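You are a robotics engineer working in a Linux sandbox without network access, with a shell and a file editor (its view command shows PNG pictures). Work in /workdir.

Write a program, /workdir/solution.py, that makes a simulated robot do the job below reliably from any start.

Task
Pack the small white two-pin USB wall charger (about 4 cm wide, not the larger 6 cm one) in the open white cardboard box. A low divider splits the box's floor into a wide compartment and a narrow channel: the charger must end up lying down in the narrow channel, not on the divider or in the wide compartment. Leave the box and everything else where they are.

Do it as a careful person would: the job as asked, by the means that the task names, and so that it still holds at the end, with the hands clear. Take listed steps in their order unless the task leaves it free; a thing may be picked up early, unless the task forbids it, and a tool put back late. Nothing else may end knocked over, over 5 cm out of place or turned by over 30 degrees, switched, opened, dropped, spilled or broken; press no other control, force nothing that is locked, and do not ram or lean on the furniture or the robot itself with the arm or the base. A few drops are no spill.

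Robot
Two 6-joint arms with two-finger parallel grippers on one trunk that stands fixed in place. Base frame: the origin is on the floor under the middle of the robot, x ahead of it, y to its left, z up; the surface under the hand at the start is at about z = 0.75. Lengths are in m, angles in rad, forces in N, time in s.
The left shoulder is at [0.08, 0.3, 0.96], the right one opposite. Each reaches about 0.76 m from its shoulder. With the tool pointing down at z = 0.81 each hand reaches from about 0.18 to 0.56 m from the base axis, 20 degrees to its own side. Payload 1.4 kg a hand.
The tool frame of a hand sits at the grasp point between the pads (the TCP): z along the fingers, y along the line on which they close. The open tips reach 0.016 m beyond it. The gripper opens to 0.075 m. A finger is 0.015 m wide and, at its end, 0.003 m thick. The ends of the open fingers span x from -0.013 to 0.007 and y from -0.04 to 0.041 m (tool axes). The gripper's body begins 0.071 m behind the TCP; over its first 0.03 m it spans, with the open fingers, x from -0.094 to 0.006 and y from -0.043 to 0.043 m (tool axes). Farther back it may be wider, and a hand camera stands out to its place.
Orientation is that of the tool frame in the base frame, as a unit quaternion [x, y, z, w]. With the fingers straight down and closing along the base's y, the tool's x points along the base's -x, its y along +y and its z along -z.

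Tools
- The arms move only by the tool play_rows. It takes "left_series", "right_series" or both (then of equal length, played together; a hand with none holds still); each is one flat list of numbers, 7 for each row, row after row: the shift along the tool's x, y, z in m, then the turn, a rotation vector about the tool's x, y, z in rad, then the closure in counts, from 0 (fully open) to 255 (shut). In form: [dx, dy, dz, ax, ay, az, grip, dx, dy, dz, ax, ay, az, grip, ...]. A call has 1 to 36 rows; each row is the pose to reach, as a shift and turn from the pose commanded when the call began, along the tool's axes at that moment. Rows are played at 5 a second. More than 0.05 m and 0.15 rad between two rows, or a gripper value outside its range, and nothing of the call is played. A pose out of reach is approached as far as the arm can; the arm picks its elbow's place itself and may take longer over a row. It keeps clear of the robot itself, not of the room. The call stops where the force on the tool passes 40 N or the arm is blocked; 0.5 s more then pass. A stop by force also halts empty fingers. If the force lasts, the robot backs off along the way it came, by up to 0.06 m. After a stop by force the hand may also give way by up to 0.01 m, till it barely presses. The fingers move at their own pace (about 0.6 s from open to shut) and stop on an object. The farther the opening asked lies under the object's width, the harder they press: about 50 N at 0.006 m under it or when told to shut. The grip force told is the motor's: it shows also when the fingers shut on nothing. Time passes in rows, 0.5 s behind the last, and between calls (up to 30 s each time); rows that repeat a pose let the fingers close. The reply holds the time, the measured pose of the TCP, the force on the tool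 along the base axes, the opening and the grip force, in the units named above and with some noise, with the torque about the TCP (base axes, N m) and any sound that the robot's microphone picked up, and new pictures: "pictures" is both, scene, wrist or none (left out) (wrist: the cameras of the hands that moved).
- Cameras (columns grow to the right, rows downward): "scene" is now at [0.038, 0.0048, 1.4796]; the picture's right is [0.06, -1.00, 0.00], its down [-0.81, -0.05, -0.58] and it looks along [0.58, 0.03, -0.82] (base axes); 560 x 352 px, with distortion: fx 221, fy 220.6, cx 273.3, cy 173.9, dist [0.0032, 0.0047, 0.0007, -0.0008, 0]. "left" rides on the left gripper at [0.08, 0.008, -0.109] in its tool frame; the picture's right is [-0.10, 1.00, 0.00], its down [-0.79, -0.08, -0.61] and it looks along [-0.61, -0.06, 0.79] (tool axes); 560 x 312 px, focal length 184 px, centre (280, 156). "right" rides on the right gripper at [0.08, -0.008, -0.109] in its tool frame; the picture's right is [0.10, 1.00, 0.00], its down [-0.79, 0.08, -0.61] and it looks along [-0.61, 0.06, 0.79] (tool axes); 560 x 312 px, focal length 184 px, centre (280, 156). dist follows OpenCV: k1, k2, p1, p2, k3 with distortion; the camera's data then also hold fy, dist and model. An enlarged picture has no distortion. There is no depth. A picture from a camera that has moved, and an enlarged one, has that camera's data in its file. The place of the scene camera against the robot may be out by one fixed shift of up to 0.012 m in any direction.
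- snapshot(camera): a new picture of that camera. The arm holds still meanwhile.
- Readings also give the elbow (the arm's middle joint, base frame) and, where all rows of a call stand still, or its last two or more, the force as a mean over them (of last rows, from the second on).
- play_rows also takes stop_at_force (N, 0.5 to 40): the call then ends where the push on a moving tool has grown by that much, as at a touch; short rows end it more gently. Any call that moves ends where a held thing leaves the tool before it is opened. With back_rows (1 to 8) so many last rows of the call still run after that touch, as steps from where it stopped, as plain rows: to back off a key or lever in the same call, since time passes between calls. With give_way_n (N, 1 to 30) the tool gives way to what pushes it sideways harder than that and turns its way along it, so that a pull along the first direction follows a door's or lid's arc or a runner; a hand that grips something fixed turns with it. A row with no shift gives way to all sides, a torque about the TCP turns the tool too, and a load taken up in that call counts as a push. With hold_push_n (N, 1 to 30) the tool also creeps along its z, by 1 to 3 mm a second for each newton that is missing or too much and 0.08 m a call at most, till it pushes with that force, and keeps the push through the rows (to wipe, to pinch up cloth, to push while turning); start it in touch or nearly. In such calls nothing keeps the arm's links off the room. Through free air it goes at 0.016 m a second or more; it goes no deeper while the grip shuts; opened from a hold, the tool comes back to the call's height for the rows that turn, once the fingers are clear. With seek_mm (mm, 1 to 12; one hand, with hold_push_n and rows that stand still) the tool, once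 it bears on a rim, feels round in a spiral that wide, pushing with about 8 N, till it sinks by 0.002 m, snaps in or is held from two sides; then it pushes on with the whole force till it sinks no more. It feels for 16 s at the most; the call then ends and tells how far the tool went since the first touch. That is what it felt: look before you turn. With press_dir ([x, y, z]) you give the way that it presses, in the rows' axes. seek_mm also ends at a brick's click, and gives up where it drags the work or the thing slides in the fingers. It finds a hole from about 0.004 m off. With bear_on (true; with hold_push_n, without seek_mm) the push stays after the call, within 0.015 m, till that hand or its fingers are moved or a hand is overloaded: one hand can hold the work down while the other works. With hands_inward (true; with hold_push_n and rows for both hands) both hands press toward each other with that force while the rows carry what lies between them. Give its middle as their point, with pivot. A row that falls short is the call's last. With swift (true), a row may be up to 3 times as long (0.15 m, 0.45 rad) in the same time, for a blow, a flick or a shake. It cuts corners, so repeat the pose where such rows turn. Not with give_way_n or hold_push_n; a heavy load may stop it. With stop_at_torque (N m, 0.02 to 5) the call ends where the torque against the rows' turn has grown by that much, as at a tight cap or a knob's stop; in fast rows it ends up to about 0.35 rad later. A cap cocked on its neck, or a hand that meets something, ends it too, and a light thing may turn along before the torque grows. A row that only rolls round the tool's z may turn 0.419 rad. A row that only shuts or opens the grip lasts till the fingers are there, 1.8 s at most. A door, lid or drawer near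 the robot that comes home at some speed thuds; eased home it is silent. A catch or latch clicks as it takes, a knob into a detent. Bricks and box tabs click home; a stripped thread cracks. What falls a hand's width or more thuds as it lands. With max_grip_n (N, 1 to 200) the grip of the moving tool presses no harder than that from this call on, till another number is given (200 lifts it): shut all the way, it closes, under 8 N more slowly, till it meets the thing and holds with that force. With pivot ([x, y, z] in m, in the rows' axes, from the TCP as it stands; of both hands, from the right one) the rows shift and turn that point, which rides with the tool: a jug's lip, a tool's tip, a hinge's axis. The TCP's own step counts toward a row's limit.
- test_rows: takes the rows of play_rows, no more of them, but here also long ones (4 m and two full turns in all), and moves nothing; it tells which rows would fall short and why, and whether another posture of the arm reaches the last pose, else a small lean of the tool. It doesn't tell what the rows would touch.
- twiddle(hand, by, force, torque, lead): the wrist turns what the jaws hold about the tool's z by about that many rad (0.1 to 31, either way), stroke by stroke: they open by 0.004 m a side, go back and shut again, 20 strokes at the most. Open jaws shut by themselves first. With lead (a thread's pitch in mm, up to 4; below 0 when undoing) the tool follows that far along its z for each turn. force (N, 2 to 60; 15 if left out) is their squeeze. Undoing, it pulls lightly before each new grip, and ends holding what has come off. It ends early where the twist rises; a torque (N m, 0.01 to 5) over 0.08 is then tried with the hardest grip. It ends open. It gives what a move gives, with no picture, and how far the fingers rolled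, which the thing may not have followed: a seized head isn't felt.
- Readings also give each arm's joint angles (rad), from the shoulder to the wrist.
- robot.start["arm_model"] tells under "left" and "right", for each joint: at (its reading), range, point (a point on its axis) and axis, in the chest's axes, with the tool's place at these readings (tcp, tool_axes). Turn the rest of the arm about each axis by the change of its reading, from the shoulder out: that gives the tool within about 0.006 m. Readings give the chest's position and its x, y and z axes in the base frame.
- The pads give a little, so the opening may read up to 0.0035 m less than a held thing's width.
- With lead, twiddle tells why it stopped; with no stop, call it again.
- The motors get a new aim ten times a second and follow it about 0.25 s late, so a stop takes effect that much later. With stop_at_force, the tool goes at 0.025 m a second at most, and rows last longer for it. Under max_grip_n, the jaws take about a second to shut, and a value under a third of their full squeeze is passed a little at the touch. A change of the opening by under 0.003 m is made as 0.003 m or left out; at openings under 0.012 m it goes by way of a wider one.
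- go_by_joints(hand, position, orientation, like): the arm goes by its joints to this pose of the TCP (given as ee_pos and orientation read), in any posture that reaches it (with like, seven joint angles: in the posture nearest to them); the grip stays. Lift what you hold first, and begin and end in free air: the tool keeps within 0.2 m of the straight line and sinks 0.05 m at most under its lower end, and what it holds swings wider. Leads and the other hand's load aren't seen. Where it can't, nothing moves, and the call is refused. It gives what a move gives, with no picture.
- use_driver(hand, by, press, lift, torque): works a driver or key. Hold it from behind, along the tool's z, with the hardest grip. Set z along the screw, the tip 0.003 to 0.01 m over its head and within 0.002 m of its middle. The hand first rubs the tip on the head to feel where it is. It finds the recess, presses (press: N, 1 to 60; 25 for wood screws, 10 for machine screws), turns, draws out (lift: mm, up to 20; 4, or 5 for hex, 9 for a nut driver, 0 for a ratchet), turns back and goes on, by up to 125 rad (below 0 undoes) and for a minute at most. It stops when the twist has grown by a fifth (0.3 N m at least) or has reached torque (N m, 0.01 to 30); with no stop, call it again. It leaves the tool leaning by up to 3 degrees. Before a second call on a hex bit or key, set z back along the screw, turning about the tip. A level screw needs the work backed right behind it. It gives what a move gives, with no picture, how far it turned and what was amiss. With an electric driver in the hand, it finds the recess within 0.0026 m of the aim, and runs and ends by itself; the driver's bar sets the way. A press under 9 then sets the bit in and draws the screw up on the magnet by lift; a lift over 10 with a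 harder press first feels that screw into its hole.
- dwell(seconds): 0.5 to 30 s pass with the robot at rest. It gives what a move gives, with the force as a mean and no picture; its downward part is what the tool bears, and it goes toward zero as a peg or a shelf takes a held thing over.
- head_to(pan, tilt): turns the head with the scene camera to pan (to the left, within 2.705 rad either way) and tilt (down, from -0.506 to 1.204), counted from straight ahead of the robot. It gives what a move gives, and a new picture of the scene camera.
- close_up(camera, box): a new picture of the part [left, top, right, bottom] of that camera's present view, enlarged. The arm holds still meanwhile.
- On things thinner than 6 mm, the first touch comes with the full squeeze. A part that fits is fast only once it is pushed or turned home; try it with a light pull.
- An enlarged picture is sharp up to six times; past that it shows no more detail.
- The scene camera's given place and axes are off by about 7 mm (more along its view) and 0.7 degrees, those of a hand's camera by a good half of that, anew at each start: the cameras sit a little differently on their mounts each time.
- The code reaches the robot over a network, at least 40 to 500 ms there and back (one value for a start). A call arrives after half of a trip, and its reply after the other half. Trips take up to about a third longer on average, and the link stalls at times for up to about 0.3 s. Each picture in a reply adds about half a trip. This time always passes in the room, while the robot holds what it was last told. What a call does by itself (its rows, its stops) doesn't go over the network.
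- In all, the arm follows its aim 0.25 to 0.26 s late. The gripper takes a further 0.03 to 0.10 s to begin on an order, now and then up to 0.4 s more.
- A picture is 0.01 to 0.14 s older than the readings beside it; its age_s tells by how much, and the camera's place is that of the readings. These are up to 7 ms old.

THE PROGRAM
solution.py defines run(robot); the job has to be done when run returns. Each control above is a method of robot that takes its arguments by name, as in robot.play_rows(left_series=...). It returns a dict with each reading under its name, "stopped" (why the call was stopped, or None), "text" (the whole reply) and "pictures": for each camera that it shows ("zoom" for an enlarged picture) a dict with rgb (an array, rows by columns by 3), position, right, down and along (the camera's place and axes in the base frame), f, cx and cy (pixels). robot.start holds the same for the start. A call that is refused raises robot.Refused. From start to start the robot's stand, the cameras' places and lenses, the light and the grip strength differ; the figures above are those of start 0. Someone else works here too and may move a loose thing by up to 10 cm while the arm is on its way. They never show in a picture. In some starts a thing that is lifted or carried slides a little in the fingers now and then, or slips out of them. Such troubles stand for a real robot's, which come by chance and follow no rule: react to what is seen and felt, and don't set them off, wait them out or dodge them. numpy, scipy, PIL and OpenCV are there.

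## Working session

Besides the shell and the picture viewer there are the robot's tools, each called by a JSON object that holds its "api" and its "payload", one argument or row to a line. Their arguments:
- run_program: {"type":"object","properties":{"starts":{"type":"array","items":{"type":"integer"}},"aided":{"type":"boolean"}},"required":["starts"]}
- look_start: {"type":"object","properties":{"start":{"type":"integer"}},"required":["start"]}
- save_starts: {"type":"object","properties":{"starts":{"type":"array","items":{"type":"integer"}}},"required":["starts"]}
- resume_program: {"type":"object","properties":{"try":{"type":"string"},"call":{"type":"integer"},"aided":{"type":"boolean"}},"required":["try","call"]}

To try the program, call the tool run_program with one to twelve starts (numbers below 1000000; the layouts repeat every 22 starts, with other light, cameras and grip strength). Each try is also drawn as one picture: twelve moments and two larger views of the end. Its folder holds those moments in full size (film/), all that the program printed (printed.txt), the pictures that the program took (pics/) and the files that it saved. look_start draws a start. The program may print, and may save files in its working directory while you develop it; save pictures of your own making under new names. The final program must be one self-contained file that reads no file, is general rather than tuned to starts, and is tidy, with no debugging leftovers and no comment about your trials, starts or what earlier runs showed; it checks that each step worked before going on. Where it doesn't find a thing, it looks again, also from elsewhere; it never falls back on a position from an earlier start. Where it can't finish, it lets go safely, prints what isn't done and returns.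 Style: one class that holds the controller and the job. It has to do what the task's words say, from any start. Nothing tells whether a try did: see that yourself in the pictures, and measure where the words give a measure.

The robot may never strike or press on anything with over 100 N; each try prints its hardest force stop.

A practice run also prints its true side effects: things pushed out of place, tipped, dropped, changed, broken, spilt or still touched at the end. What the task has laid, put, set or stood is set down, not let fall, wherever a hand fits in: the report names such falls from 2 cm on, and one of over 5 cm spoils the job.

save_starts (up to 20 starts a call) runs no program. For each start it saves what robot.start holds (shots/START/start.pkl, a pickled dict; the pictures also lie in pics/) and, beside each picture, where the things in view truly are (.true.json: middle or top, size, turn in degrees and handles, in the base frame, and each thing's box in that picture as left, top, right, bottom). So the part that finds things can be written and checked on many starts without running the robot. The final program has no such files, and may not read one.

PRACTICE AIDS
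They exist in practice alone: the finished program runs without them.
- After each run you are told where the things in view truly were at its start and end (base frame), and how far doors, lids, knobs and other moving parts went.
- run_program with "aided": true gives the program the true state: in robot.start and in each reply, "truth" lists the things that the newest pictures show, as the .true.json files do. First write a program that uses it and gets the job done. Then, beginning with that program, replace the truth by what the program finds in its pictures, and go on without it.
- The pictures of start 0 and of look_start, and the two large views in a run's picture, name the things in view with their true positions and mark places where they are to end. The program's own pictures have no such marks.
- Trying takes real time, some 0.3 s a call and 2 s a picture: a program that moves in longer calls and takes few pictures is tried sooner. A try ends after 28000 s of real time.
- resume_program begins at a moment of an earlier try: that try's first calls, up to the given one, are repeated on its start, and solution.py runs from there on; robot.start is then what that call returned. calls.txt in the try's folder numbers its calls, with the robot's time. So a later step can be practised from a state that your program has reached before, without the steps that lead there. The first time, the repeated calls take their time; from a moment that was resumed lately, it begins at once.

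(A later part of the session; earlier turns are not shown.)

{"api": "run_program", "payload": {
  "starts": [132,133,134,135,136,137,138,139,140,141,142,143]
}}

```text
start 132: the program ran to its end; ended at 63 s after 51 calls; force stops 0; side effects: none; picture: runs/024_start132/film.png
truly, at the start (base frame, m): small USB charger middle [0.331, -0.05, 0.761], turned -90.0 degrees; narrow box compartment top [0.567, -0.051, 0.753], turned -93.0 degrees; white box middle [0.562, -0.15, 0.825], turned -93.0 degrees; thick USB cable middle [0.67, 0.066, 0.759]; battery charger cord middle [0.771, 0.102, 0.761]
truly, at the end (base frame, m): small USB charger middle [0.562, -0.05, 0.765], turned -93.0 degrees; narrow box compartment top [0.567, -0.051, 0.753], turned -93.0 degrees; white box middle [0.562, -0.15, 0.825], turned -93.0 degrees; thick USB cable middle [0.67, 0.066, 0.759]; battery charger cord middle [0.771, 0.102, 0.761]; battery charger plug middle [0.739, 0.049, 0.755], turned 100.0 degrees
The charger lies in the narrow channel.

start 133: the program ran to its end; ended at 85 s after 53 calls; force stops 0; side effects: none; picture: runs/024_start133/film.png
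truly, at the start (base frame, m): small USB charger middle [0.331, 0.05, 0.761], turned -90.0 degrees; narrow box compartment top [0.567, 0.049, 0.753], turned -93.0 degrees; white box middle [0.562, -0.05, 0.825], turned -93.0 degrees; thick USB cable middle [0.67, 0.166, 0.759]; battery charger plug middle [0.739, 0.149, 0.755], turned 100.0 degrees; battery charger cord middle [0.771, 0.202, 0.761]; cotton bud sachet middle [0.783, -0.181, 0.762], turned -34.0 degrees
truly, at the end (base frame, m): small USB charger middle [0.562, 0.048, 0.765], turned -93.0 degrees; narrow box compartment top [0.567, 0.049, 0.753], turned -93.0 degrees; thick USB cable middle [0.67, 0.166, 0.759]; white box middle [0.562, -0.051, 0.825], turned -93.0 degrees; battery charger plug middle [0.739, 0.149, 0.755], turned 100.0 degrees; battery charger cord middle [0.771, 0.202, 0.761]
The charger lies in the narrow channel.

start 134: the program ran to its end; ended at 58 s after 47 calls; force stops 0; side effects: none; picture: runs/024_start134/film.png
truly, at the start (base frame, m): small USB charger middle [0.331, 0.0, 0.761], turned -90.0 degrees; narrow box compartment top [0.567, -0.001, 0.753], turned -93.0 degrees; white box middle [0.562, -0.1, 0.825], turned -93.0 degrees; thick USB cable middle [0.67, 0.116, 0.759]; cotton bud sachet middle [0.783, -0.231, 0.762], turned -34.0 degrees; battery charger cord middle [0.771, 0.152, 0.761]
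truly, at the end (base frame, m): small USB charger middle [0.565, -0.001, 0.765], turned -92.0 degrees; narrow box compartment top [0.567, -0.001, 0.753], turned -93.0 degrees; white box middle [0.562, -0.101, 0.825], turned -93.0 degrees; thick USB cable middle [0.67, 0.116, 0.759]; battery charger plug middle [0.739, 0.099, 0.755], turned 100.0 degrees; battery charger cord middle [0.771, 0.152, 0.761]
The charger lies in the narrow channel.

start 135: the program ran to its end; ended at 58 s after 44 calls; force stops 0; side effects: none; picture: runs/024_start135/film.png
truly, at the start (base frame, m): small USB charger middle [0.331, -0.05, 0.761], turned -90.0 degrees; narrow box compartment top [0.567, -0.051, 0.753], turned -93.0 degrees; white box middle [0.562, -0.15, 0.825], turned -93.0 degrees; thick USB cable middle [0.67, 0.066, 0.759]; camera base middle [0.734, -0.044, 0.76], turned -128.0 degrees; battery charger cord middle [0.771, 0.102, 0.761]; battery charger plug middle [0.739, 0.049, 0.755], turned 100.0 degrees
truly, at the end (base frame, m): small USB charger middle [0.562, -0.051, 0.765], turned -92.0 degrees; narrow box compartment top [0.567, -0.051, 0.753], turned -93.0 degrees; white box middle [0.563, -0.15, 0.825], turned -93.0 degrees; thick USB cable middle [0.67, 0.066, 0.759]; battery charger cord middle [0.771, 0.102, 0.761]; battery charger plug middle [0.739, 0.049, 0.755], turned 100.0 degrees
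The charger lies in the narrow channel.

start 136: the program ran to its end; ended at 61 s after 46 calls; force stops 0; side effects: none; picture: runs/024_start136/film.png
truly, at the start (base frame, m): small USB charger middle [0.331, 0.05, 0.761], turned -90.0 degrees; narrow box compartment top [0.567, 0.049, 0.753], turned -93.0 degrees; white box middle [0.562, -0.05, 0.825], turned -93.0 degrees; thick USB cable middle [0.67, 0.166, 0.759]; battery charger cord middle [0.771, 0.202, 0.761]; cotton bud sachet middle [0.783, -0.181, 0.762], turned -34.0 degrees; battery charger middle [0.793, 0.119, 0.765], turned 178.0 degrees
truly, at the end (base frame, m): small USB charger middle [0.564, 0.048, 0.765], turned -93.0 degrees; narrow box compartment top [0.567, 0.049, 0.753], turned -93.0 degrees; thick USB cable middle [0.67, 0.166, 0.759]; white box middle [0.562, -0.051, 0.825], turned -93.0 degrees; battery charger plug middle [0.739, 0.149, 0.755], turned 100.0 degrees; battery charger cord middle [0.771, 0.202, 0.761]; battery charger middle [0.793, 0.119, 0.765], turned 178.0 degrees
The charger lies in the narrow channel.

start 137: the program ran to its end; ended at 58 s after 47 calls; force stops 0; side effects: none; picture: runs/024_start137/film.png
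truly, at the start (base frame, m): small USB charger middle [0.331, 0.0, 0.761], turned -90.0 degrees; narrow box compartment top [0.567, -0.001, 0.753], turned -93.0 degrees; white box middle [0.562, -0.1, 0.825], turned -93.0 degrees; thick USB cable middle [0.67, 0.116, 0.759]; battery charger cord middle [0.771, 0.152, 0.761]
truly, at the end (base frame, m): small USB charger middle [0.561, 0.0, 0.765], turned -92.0 degrees; narrow box compartment top [0.567, -0.001, 0.753], turned -93.0 degrees; white box middle [0.562, -0.1, 0.825], turned -93.0 degrees; thick USB cable middle [0.67, 0.116, 0.759]; battery charger plug middle [0.739, 0.099, 0.755], turned 100.0 degrees; battery charger cord middle [0.771, 0.152, 0.761]
The charger lies in the narrow channel.

start 138: the program ran to its end; ended at 64 s after 46 calls; force stops 0; side effects: none; picture: runs/024_start138/film.png
truly, at the start (base frame, m): small USB charger middle [0.331, -0.05, 0.761], turned -90.0 degrees; narrow box compartment top [0.567, -0.051, 0.753], turned -93.0 degrees; white box middle [0.562, -0.15, 0.825], turned -93.0 degrees; thick USB cable middle [0.67, 0.066, 0.759]; battery charger cord middle [0.771, 0.102, 0.761]
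truly, at the end (base frame, m): small USB charger middle [0.562, -0.05, 0.765], turned -92.0 degrees; narrow box compartment top [0.567, -0.051, 0.753], turned -93.0 degrees; white box middle [0.562, -0.15, 0.825], turned -93.0 degrees; thick USB cable middle [0.67, 0.066, 0.759]; battery charger cord middle [0.771, 0.102, 0.761]; battery charger plug middle [0.739, 0.049, 0.755], turned 100.0 degrees
The charger lies in the narrow channel.

start 139: the program ran to its end; ended at 62 s after 41 calls; force stops 0; side effects: none; picture: runs/024_start139/film.png
truly, at the start (base frame, m): small USB charger middle [0.331, 0.05, 0.761], turned -90.0 degrees; narrow box compartment top [0.567, 0.049, 0.753], turned -93.0 degrees; white box middle [0.562, -0.05, 0.825], turned -93.0 degrees; thick USB cable middle [0.67, 0.166, 0.759]; battery charger plug middle [0.739, 0.149, 0.755], turned 100.0 degrees; battery charger cord middle [0.771, 0.202, 0.761]; cotton bud sachet middle [0.783, -0.181, 0.762], turned -34.0 degrees
truly, at the end (base frame, m): small USB charger middle [0.562, 0.048, 0.765], turned -91.0 degrees; narrow box compartment top [0.567, 0.048, 0.753], turned -93.0 degrees; thick USB cable middle [0.67, 0.166, 0.759]; white box middle [0.562, -0.051, 0.825], turned -93.0 degrees; battery charger plug middle [0.739, 0.149, 0.755], turned 100.0 degrees; battery charger cord middle [0.771, 0.202, 0.761]
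The charger lies in the narrow channel.

start 140: the program ran to its end; ended at 65 s after 52 calls; force stops 0; side effects: none; picture: runs/024_start140/film.png
truly, at the start (base frame, m): small USB charger middle [0.331, 0.0, 0.761], turned -90.0 degrees; narrow box compartment top [0.567, -0.001, 0.753], turned -93.0 degrees; white box middle [0.562, -0.1, 0.825], turned -93.0 degrees; thick USB cable middle [0.67, 0.116, 0.759]; cotton bud sachet middle [0.783, -0.231, 0.762], turned -34.0 degrees; battery charger plug middle [0.739, 0.099, 0.755], turned 100.0 degrees; battery charger cord middle [0.771, 0.152, 0.761]
truly, at the end (base frame, m): small USB charger middle [0.562, 0.0, 0.765], turned -92.0 degrees; narrow box compartment top [0.567, -0.001, 0.753], turned -93.0 degrees; white box middle [0.562, -0.1, 0.825], turned -93.0 degrees; thick USB cable middle [0.67, 0.116, 0.759]; battery charger plug middle [0.739, 0.099, 0.755], turned 100.0 degrees; battery charger cord middle [0.771, 0.152, 0.761]
The charger lies in the narrow channel.

start 141: the program ran to its end; ended at 72 s after 42 calls; force stops 0; side effects: none; picture: runs/024_start141/film.png
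truly, at the start (base frame, m): small USB charger middle [0.331, -0.05, 0.761], turned -90.0 degrees; narrow box compartment top [0.567, -0.051, 0.753], turned -93.0 degrees; white box middle [0.562, -0.15, 0.825], turned -93.0 degrees; thick USB cable middle [0.67, 0.066, 0.759]; battery charger cord middle [0.771, 0.102, 0.761]
truly, at the end (base frame, m): small USB charger middle [0.562, -0.051, 0.765], turned -93.0 degrees; narrow box compartment top [0.567, -0.051, 0.753], turned -93.0 degrees; white box middle [0.562, -0.151, 0.825], turned -93.0 degrees; thick USB cable middle [0.67, 0.066, 0.759]; battery charger cord middle [0.771, 0.102, 0.761]; battery charger plug middle [0.739, 0.049, 0.755], turned 100.0 degrees
The charger lies in the narrow channel.

start 142: the program ran to its end; ended at 75 s after 54 calls; force stops 0; side effects: none; picture: runs/024_start142/film.png
truly, at the start (base frame, m): small USB charger middle [0.331, 0.05, 0.761], turned -90.0 degrees; narrow box compartment top [0.567, 0.049, 0.753], turned -93.0 degrees; white box middle [0.562, -0.05, 0.825], turned -93.0 degrees; thick USB cable middle [0.67, 0.166, 0.759]; battery charger cord middle [0.771, 0.202, 0.761]; cotton bud sachet middle [0.783, -0.181, 0.762], turned -34.0 degrees; battery charger middle [0.793, 0.119, 0.765], turned 178.0 degrees
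truly, at the end (base frame, m): small USB charger middle [0.564, 0.049, 0.765], turned -93.0 degrees; narrow box compartment top [0.567, 0.049, 0.753], turned -93.0 degrees; thick USB cable middle [0.67, 0.166, 0.759]; white box middle [0.562, -0.051, 0.825], turned -93.0 degrees; battery charger plug middle [0.739, 0.149, 0.755], turned 100.0 degrees; battery charger cord middle [0.771, 0.202, 0.761]; battery charger middle [0.793, 0.119, 0.765], turned 178.0 degrees
The charger lies in the narrow channel.

start 143: the program ran to its end; ended at 65 s after 42 calls; force stops 0; side effects: none; picture: runs/024_start143/film.png
truly, at the start (base frame, m): small USB charger middle [0.331, 0.0, 0.761], turned -90.0 degrees; narrow box compartment top [0.567, -0.001, 0.753], turned -93.0 degrees; white box middle [0.562, -0.1, 0.825], turned -93.0 degrees; thick USB cable middle [0.67, 0.116, 0.759]; cotton bud sachet middle [0.783, -0.231, 0.762], turned -34.0 degrees; battery charger cord middle [0.771, 0.152, 0.761]
truly, at the end (base frame, m): small USB charger middle [0.565, -0.002, 0.765], turned -93.0 degrees; narrow box compartment top [0.567, -0.001, 0.753], turned -93.0 degrees; white box middle [0.562, -0.101, 0.825], turned -93.0 degrees; thick USB cable middle [0.67, 0.116, 0.759]; battery charger plug middle [0.739, 0.099, 0.755], turned 100.0 degrees; battery charger cord middle [0.771, 0.152, 0.761]
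The charger lies in the narrow channel.
```

View /workdir/runs/024_start133/film.png

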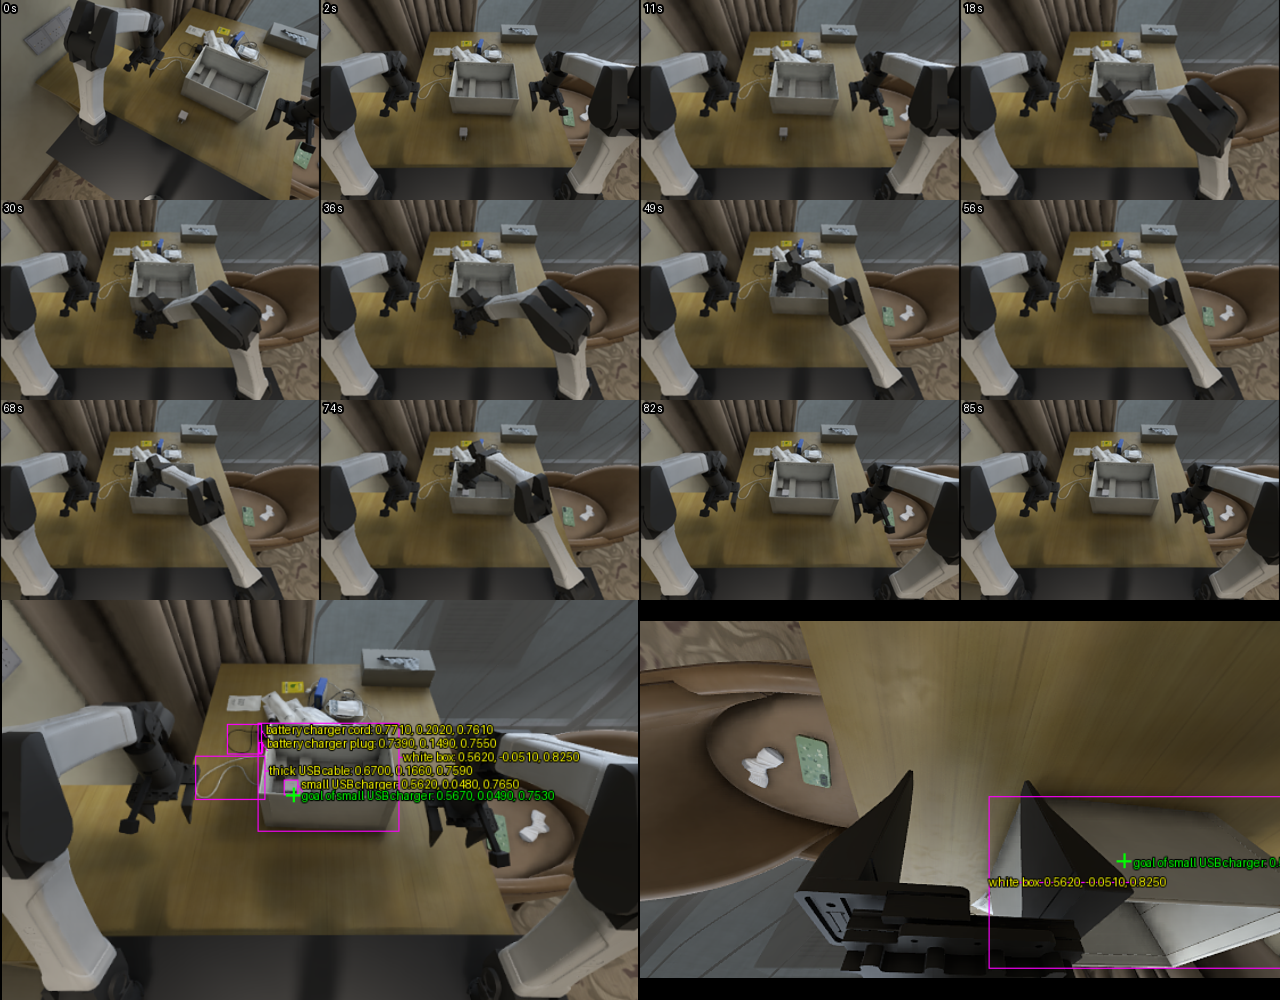

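```bash
cd /workdir && sed -n 420,800p solution.py
```

```text
        profile = profile + cv2.remap(view["levels"], grid, None, cv2.INTER_LINEAR, borderMode=cv2.BORDER_REPLICATE)
    profile = profile / profile.mean(1, keepdims=True)
    profile = np.dstack([profile.mean(2), profile[..., 2] - profile[..., 0]])
    step = np.linalg.norm(profile[:, 8:-4] - profile[:, 4:-8] - (profile[:, 12:] - profile[:, :-12]) / 3, axis=2)
    valley = (profile[:, 9:-3, 0] + profile[:, 3:-9, 0]) / 2 - profile[:, 6:-6, 0]
    strength = np.where(creases[:, None], np.maximum(1.5 * valley, 0.6 * step), step)
    across = across[6:-6]
    peak = np.zeros(strength.shape, bool)
    peak[:, 1:-1] = (strength[:, 1:-1] >= strength[:, :-2]) & (strength[:, 1:-1] > strength[:, 2:])
    rows = np.arange(len(pixels))
    pick = np.clip((peak * np.sqrt(strength) * np.exp(-(across / reach) ** 2)).argmax(1), 1, len(across) - 2)
    before, top, after = (strength[rows, pick + k] for k in (-1, 0, 1))
    fraction = np.clip((after - before) / np.maximum(4 * top - 2 * before - 2 * after, 1e-6), -0.5, 0.5)
    return across[pick] + 0.5 * fraction, peak[rows, pick] * top ** 2 / (top ** 2 + (3.7 * view["grain"]) ** 2)


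def refine_pose(view, outline, place, guess, sigma):
    """Least-squares fit of the outline to the edges near it, held loosely to the guess."""
    for reach in (5, 4, 3, 3, 2, 2):
        points, pixels, normals, creases = visible_outline(view, outline, place)
        if len(points) < 12:
            break
        offsets, clear = edge_offsets(view, pixels, normals, creases, reach)
        slopes = np.column_stack([((project(view, apply(nudged(place, step), points)) - pixels) * normals).sum(1)
                                  for step in np.eye(6) * 1e-5]) / 1e-5
        pull, step = difference(guess, place) / sigma ** 2, np.zeros(6)
        for _ in range(4):
            weights = 0.25 * clear / (1 + ((offsets - slopes @ step) / (0.3 * reach)) ** 2)
            step = np.linalg.solve(slopes.T @ (slopes * weights[:, None]) + np.diag(sigma ** -2.0),
                                   slopes.T @ (weights * offsets) + pull)
        place = nudged(place, step)
    return place


def matches(view, outline, place, metres=0.0008):
    """The outline's points in sight, and which of them have a clear edge this near."""
    points, pixels, normals, creases = visible_outline(view, outline, place)
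    if not len(points):
        return points, np.zeros(0, bool)
    slack = np.clip(metres * view["f"][0] / np.linalg.norm(place[:3, 3] - view["pose"][:3, 3]), 1.5, 8)
    offsets, clear = edge_offsets(view, pixels, normals, creases, round(slack) + 3)
    return points, (np.abs(offsets) < slack) & (clear > 0.5)


def agreement(view, outline, place):
    """The share of the outline that lies on edges; a mere scrap of outline does not count for much."""
    points, hits = matches(view, outline, place)
    return hits.sum() / max(len(points), 40)


def along_box_edges(view, place):
    """Which points in sight of the charger's outline run along one of the box's own edges."""
    _, pixels, normals, _ = visible_outline(view, charger_outline, place)
    _, box_pixels, box_normals, _ = visible_outline(view, box_outline, view["box"])
    slack = max(0.002 * view["f"][0] / np.linalg.norm(place[:3, 3] - view["pose"][:3, 3]), 3)
    near = np.linalg.norm(pixels[:, None] - box_pixels, axis=2) < slack
    return (near & (np.abs(normals @ box_normals.T) > 0.97)).any(1)


def evidence(view, place):
    """How much of the picture a charger in this pose explains that the box does not, for choosing between poses."""
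    outline, ridges = matches(view, charger_outline, place)[1], matches(view, charger_ridges, place, 0.002)[1]
    return (outline - 0.4) @ ~along_box_edges(view, place) + 0.5 * (ridges - 0.3).sum()


def looks_like_charger(view, place):
    """Whether most of a charger in this pose is in sight, with matching body and pins, and is a plain white."""
    points, hits = matches(view, charger_outline, place)
    pins = points[:, 0] > HALF_BODY[0] + 0.002
    if len(points) < 0.6 * len(charger_contour(view, place)[0]) or pins.sum() < 8:
        return False
    up = upright_axis(place)
    face = np.array(list(itertools.product(np.linspace(-0.6, 0.6, 5), repeat=3)))
    face[:, up] = np.sign(place[2, up])
    pixels = project(view, apply(place, face * HALF_BODY)).astype(np.float32)
    light, blue = cv2.remap(view["tones"], pixels[None], None, cv2.INTER_LINEAR, borderMode=cv2.BORDER_REPLICATE)[0].T
    plain_white = np.median(blue) > -0.3 and np.median(np.abs(light - np.median(light))) < 0.08
    return plain_white and hits[~pins].mean() > 0.83 and hits[pins].mean() > 0.33


def fit_pose(view, outline, guess, sigma, pivot=None, count=1200):
    """The thing's pose and its agreement with the picture. sigma spreads the guess about the pivot."""
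    offset = np.zeros(3) if pivot is None else apply(inverse(guess), pivot)
    there, back = pose(position=offset), pose(position=-offset)

    def about_pivot(view, place):
        points, directions, creases = outline(view, place @ back)
        return points - offset, directions, creases

    rough = search_pose(view, about_pivot, guess @ there, sigma, count)
    place = refine_pose(view, about_pivot, rough, guess @ there, sigma) @ back
    return place, agreement(view, outline, place)


def track(view, guess, sigma):
    """The charger's pose near the guess, or None. The farther off a pose is sought, the more it has to explain."""
    finds = [(refine_pose(view, charger_outline, guess, guess, sigma), 0.6, 0),
             (fit_pose(view, charger_outline, guess, sigma)[0], 0.6, 4),
             (fit_pose(view, charger_outline, guess, sigma + spread(8, 0.006), count=3000)[0], 0.7, 20)]
    scored = [(evidence(view, place) - handicap, place) for place, least, handicap in finds
              if agreement(view, charger_outline, place) > least]
    return max(scored, key=lambda entry: entry[0])[1] if scored else None


def recognise(view, spot, supports):
    """The charger's pose if the view shows it about this spot, resting at one of these heights, else None."""
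    eye = view["pose"][:3, 3]
    best, most = None, 0
    for support, (posture, half), yaw, free in itertools.product(supports, POSTURES, range(0, 360, 45), (1, 14)):
        middle = eye + (spot - eye) * (TABLE_Z + support + half - eye[2]) / (spot[2] - eye[2])
        guess, sigma = pose(turn("z", yaw) @ posture, middle), spread((free, free, 18), (0.007, 0.007, 0.003))
        place = fit_pose(view, charger_outline, guess, sigma, count=500)[0]
        score = evidence(view, place) - 0.5 * free
        if score > most:
            best, most = place, score
    return best if best is not None and looks_like_charger(view, best) else None


def top_view(view, plane, half_size, cell):
    """The picture's tones laid out on a square of the plane, which cells are in sight, and their places."""
    ticks = np.arange(-half_size, half_size, cell)
    x, y = np.meshgrid(ticks, ticks)
    places = apply(plane, np.dstack([x, y, 0 * x]))
    pixels = project(view, places).astype(np.float32)
    tones = cv2.remap(view["tones"], pixels, None, cv2.INTER_LINEAR, borderMode=cv2.BORDER_REPLICATE)
    return tones, in_sight(view, pixels), places


def peaks_of(score, places, least):
    """The local peaks of a score as (value, place), highest first."""
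    peaks = (score == cv2.dilate(score, np.ones((13, 13)))) & (score > least)
    return sorted(zip(score[peaks], places[peaks]), key=lambda entry: -entry[0])


def rim_candidates(view, cell=0.004):
    """Poses of the box, up to a half turn, whose rim matches a rectangle of edges, best first."""
    nx, ny = round(BOX_X / cell), round(BOX_Y / cell)
    found = []
    for yaw in range(-90, 90, 3):
        tones, seen, places = top_view(view, pose(turn("z", yaw), (0.5, 0, TABLE_Z + BOX_TOP)), 0.56, cell)
        slope_y, slope_x = (np.linalg.norm(np.gradient(tones, axis=axis), axis=2) for axis in (0, 1))
        score = 1
        for edge, size, shift in ((slope_x - slope_y, (3, 2 * ny), (0, nx)), (slope_y - slope_x, (2 * nx, 3), (ny, 0))):
            line = cv2.blur(np.where(seen, np.clip(edge / 0.08, 0, 1), 0.25), size)
            line = cv2.dilate(line, np.ones((3, 3))) + 0.1
            score = score * np.roll(line, shift, (0, 1)) * np.roll(line, np.negative(shift), (0, 1))
        inner = np.s_[ny:-ny, nx:-nx]
        found += [(value, pose(turn("z", yaw), (x, y, TABLE_Z)))
                  for value, (x, y, _) in peaks_of(score[inner], places[inner], 0)[:3]]
    kept = []
    for _, place in sorted(found, key=lambda entry: -entry[0]):
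        if all(np.abs(difference(place, other) / spread(10, 0.025)).max() > 1 for other in kept):
            kept.append(place)
        if len(kept) == 6:
            break
    return kept


def pale_spots(view, cell=0.003):
    """Places where something about the charger's size is whiter than what is round it, clearest first."""
    tones, seen, places = top_view(view, pose(position=(0.45, 0, TABLE_Z + 0.016)), 0.54, cell)
    whiteness = 0.4 * tones[..., 0] + tones[..., 1]
    whiteness = cv2.blur(np.where(seen, whiteness, np.median(whiteness[seen])), (5, 5))
    around = np.sort([np.roll(whiteness, (round(13 * np.sin(a)), round(13 * np.cos(a))), (0, 1))
                      for a in np.arange(12) * np.pi / 6], axis=0)
    contrast = cv2.GaussianBlur((whiteness - around[7:10].mean(0)) * seen, (0, 0), 2.5)
    return [place for _, place in peaks_of(contrast, places, 0.03)]


def odd_spots(view, box, cell=0.002):
    """Places inside the box that are paler than their strip of it, or have edges in all directions; clearest first."""
    plane, own_edges = lifted(box, INSERT_TOP + 0.004), np.zeros_like(view["hidden"])
    for pixel in visible_outline(view, box_outline, box)[1]:
        cv2.circle(own_edges, tuple(np.rint(pixel).astype(int)), 4, 1, -1)
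    tones, seen, places = top_view(view, plane, BOX_Y, cell)
    seen &= np.all(np.abs(apply(inverse(box), places)[..., :2]) < (IN_X - 3 * cell, IN_Y - cell), axis=-1)
    whiteness = np.ma.array(tones[..., 0] + 2 * tones[..., 1], mask=~seen)
    excess = (whiteness - np.ma.median(whiteness, axis=1, keepdims=True)).filled(0).clip(0)
    pale = cv2.GaussianBlur(excess, (0, 0), 0.012 / cell)
    down, right = np.gradient(cv2.GaussianBlur(tones[..., 0], (0, 0), 0.7))
    weight = (seen & in_sight({"hidden": own_edges}, project(view, places))) / (down ** 2 + right ** 2 + 0.03 ** 2)
    a, b, c = (cv2.GaussianBlur(weight * term, (0, 0), 0.017 / cell) for term in (down ** 2, down * right, right ** 2))
    busy = (a + c) / 2 - np.hypot((a - c) / 2, b)
    ranks = zip(*(peaks_of(score * seen, places, 0) for score in (pale, busy)))
    return [place for rank in ranks for _, place in rank]


# ---------------------------------------------------------------- the job

class ChargerPacker:
    """Controls the arms and does the job. A step that fails raises RuntimeError, and the next round starts afresh."""

    ROUNDS = 8

    def __init__(self, robot):
        self.robot = robot
        self.readings = robot.start
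        self.scene = robot.start["pictures"]["scene"]
        self.head_fix = np.eye(4)  # corrects the scene camera's given pose
        self.homes = {side: pose(position=(-0.06, 0, 0)) @ self.reading(side) for side in SIDES}
        self.eyes = {side: self.locate_eye(side) for side in SIDES}
        self.aims = {side: self.reading(side) for side in SIDES}  # the tool poses last commanded
        self.doubt = 0.12  # the share of a move's error that is put down to not knowing that pose exactly
        self.side = "right"  # the working arm
        self.closure = 0
        self.skew = np.eye(3)  # turns the tool's orientation as read into the true one
        self.sag = 0.0  # how much lower the tool is than it is read
        self.box = None
        self.held = None  # the charger's pose in the tool frame while it is gripped
        self.free_spots = []  # where the charger has lain on the table

    def run(self):
        done = any(self.try_to(self.advance) for _ in range(self.ROUNDS))
        if done:
            print("The charger lies in the narrow channel.")
            return
        for way_to_let_go in (self.lay_on_table, self.lay_on_table, self.lower_and_release):
            if self.held is not None:
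                self.try_to(way_to_let_go)
        self.try_to(self.stand_clear)
        print("Not done: the charger was not seen lying in the narrow channel.")

    def try_to(self, step, *arguments):
        try:
            return step(*arguments)
        except (RuntimeError, ValueError, self.robot.Refused) as trouble:
            print(f"A step failed: {trouble}")
            return False

    def advance(self):
        """Sees how things stand and takes the next steps. True once the charger is packed and the hands are clear."""
        if self.held is None:
            self.stand_clear()
        else:
            self.rise()
        self.find_box()
        if self.held is None:
            self.use_arm(self.packing_arm())
            charger = self.find_charger()
            if self.is_packed(charger):
                self.stand_clear()
                return True
            self.pick(charger, self.choose_grip(charger))
        if self.try_to(self.is_held_well):
            return self.confirm(self.pack())
        self.lay_on_table()
        return False

    # ------------------------------------------------------------ the arms' geometry

    def reading(self, side):
        return pose(Rotation.from_quat(self.readings[f"{side}_orientation"]).as_matrix(),
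                    self.readings[f"{side}_ee_pos"])

    def joints(self, side):
        return np.delete(self.readings[f"{side}_joint angles"], 2)

    def corrected(self, reading):
        return pose(self.skew @ reading[:3, :3], reading[:3, 3] - (0, 0, self.sag))

    def as_read(self, place):
        return pose(self.skew.T @ place[:3, :3], place[:3, 3] + (0, 0, self.sag))

    @property
    def tool(self):
        return self.corrected(self.reading(self.side))

    @property
    def opening(self):
        return self.readings[f"{self.side}_width"]

    @property
    def idle_side(self):
        return SIDES[self.side == SIDES[0]]

    def chain(self, joints, side):
        """The tool's pose as it would be read at these joint angles, the joints' places, and the Jacobian."""
        model = self.robot.start["arm_model"][side]
        frame = pose(np.transpose(self.readings["chest axes"]), self.readings["chest position"])
        pivots, axes = np.zeros((2, 6, 3))
        for row, k in enumerate((0, 1, 3, 4, 5, 6)):
            point, axis = np.array(model["point"][k]), np.array(model["axis"][k])
            pivots[row], axes[row] = apply(frame, point), frame[:3, :3] @ axis
            rotation = spin(axis * (joints[row] - model["at"][k]))
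            frame = frame @ pose(rotation, point - rotation @ point)
        place = pose(pure(frame[:3, :3] @ np.transpose(model["tool_axes"])), apply(frame, model["tcp"]))
        return place, pivots, np.vstack([axes.T, np.cross(axes, place[:3, 3] - pivots).T])

    def shoulder(self, side):
        return self.chain(self.joints(side), side)[1][1]

    def solve(self, target, seed=None, spare=0.0):
        """Joint angles for a true tool pose, or None. With spare at 1 they leave room for corrections."""
        wanted = self.as_read(target)
        low, high = np.delete(self.robot.start["arm_model"][self.side]["range"], 2, axis=0).T
        low[2] = STRAIGHT_ELBOW + 0.03 + 0.32 * spare
        joints = np.delete(self.robot.start[f"{self.side}_joint angles"], 2) if seed is None else seed
        for _ in range(20):
            place, _, slopes = self.chain(joints, self.side)
            error = difference(wanted, place)
            step = np.linalg.solve(slopes.T @ slopes + 1e-6 * np.eye(6), slopes.T @ error)
            free = joints + step / max(2 * np.abs(step).max(), 1)
            joints = np.clip(free, low + 0.08 * spare, high - 0.08 * spare)
            if np.abs(error).max() < 2e-4 and np.allclose(free, joints):
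                return joints
        return None

    def arm_balls(self, joints, side):
        """Balls (x, y, z, radius) that cover an arm from the shoulder to the gripper's body."""
        place, pivots, _ = self.chain(joints, side)
        if side == self.side:
            place[:3, :3] = self.skew @ place[:3, :3]
        links = np.vstack([np.linspace(pivots[1], pivots[2], 7), np.linspace(pivots[2], pivots[3], 7), pivots[4:]])
        balls = np.vstack([np.column_stack([links, np.full(len(links), 0.042)]),
                           np.column_stack([apply(place, HAND_BALLS[:, :3]), HAND_BALLS[:, 3]])])
        return balls - (0, 0, self.sag, 0)

    def clearance(self, places, opening=None, held=None, spare=0.0):
        """The least room that arm, hand and load have over these tool poses; -1 if one is out of reach."""
        tips = np.vstack(finger_solids(self.opening if opening is None else opening))
        if held is not None:
            tips = np.vstack([tips, apply(held, CHARGER_POINTS[::3])])
        idle = self.arm_balls(self.joints(self.idle_side), self.idle_side)
        joints, least = None, np.inf
        for place in places:
            joints = self.solve(place, joints, spare)
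            if joints is None:
                return -1.0
            balls = np.vstack([self.arm_balls(joints, self.side), np.pad(apply(place, tips), ((0, 0), (0, 1)))])
            in_box = apply(inverse(self.box), balls[:, :3])
            low = np.minimum(distance_to(INSERTS, in_box), in_box[:, 2]) + LOW_ALLOWANCE
            other = (np.linalg.norm(balls[:, None, :3] - idle[:, :3], axis=2) - idle[:, 3]).min(1) - 0.02
            least = min(least, (np.min([distance_to(WALLS, in_box), low, other], axis=0) - balls[:, 3]).min())
        return least

    def over_box(self, point):
        return bool(np.all(np.abs(apply(inverse(self.box), point)[:2]) < (BOX_X, BOX_Y)))

    def overhead(self, place, opening=None, held=None):
        """The pose above the box's rim that has the freest straight way down to this one."""
        outward = place[:3, 3] - self.shoulder(self.side)
        inward = (self.box[:3, 3] - place[:3, 3]) * (1, 1, 0)
        aside = inward / max(np.linalg.norm(inward), 0.03) * (1 if self.over_box(place[:3, 3]) else -1)
        rise = (0, 0, max(TABLE_Z + CRUISE - place[2, 3], 0))
        enough = min(0.015, self.clearance([place], opening, held) - 0.003)
        best, most = lifted(place, 0.06), -np.inf
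        for lean, shift, way in itertools.product(range(0, 45, 5), (0.02, 0, 0.05), ((1, 0, 0), outward)):
            hinge = np.cross(way, (0, 0, 1))
            above = nudged(place, np.r_[hinge / np.linalg.norm(hinge) * np.radians(lean), rise + shift * aside])
            if self.solve(above, spare=0.8) is not None:
                room = self.clearance(between(place, above, 0.02, 0.1), opening, held)
                if room >= enough:
                    return above
                if room > most:
                    best, most = above, room
        return best

    def way_down(self, place):
        """The poses above the box's rim and most of the way down from there to this pose."""
        above = self.overhead(place, held=self.held)
        return [above, nudged(place, 0.3 * difference(above, place))]

    def swing(self, start, goal):
        """Poses between these two for which all joints turn about evenly, raised where room is short."""
        first, last = self.solve(start, self.joints(self.side)), self.solve(goal)
        if first is not None and last is not None:
            for joints in np.linspace(first, last, 10)[1:-1]:
                place = self.corrected(self.chain(joints, self.side)[0])
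                yield max((lifted(place, height) for height in (0, 0.02, 0.04, 0.07, 0.1)),
                          key=lambda raised: min(self.clearance([raised], held=self.held), 0.04))

    def is_free(self, stops):
        """Whether the way through these poses is in reach and, away from its ends, well clear of the box."""
        path = stops[:1] + [place for a, b in zip(stops, stops[1:]) for place in between(a, b, 0.02, 0.1)]
        room = np.array([self.clearance([place], held=self.held) for place in path])
        ramp = 0.004 * np.arange(-1, len(path) - 1)
        return room.min() > -0.02 and np.all(room >= np.minimum(room[0] + ramp, room[-1] + ramp[::-1]).clip(max=0.025))

    def route(self, goal):
        """The stops of a free way to a pose, over the box's rim if need be; none if there is no such way."""
        def crossings():
```

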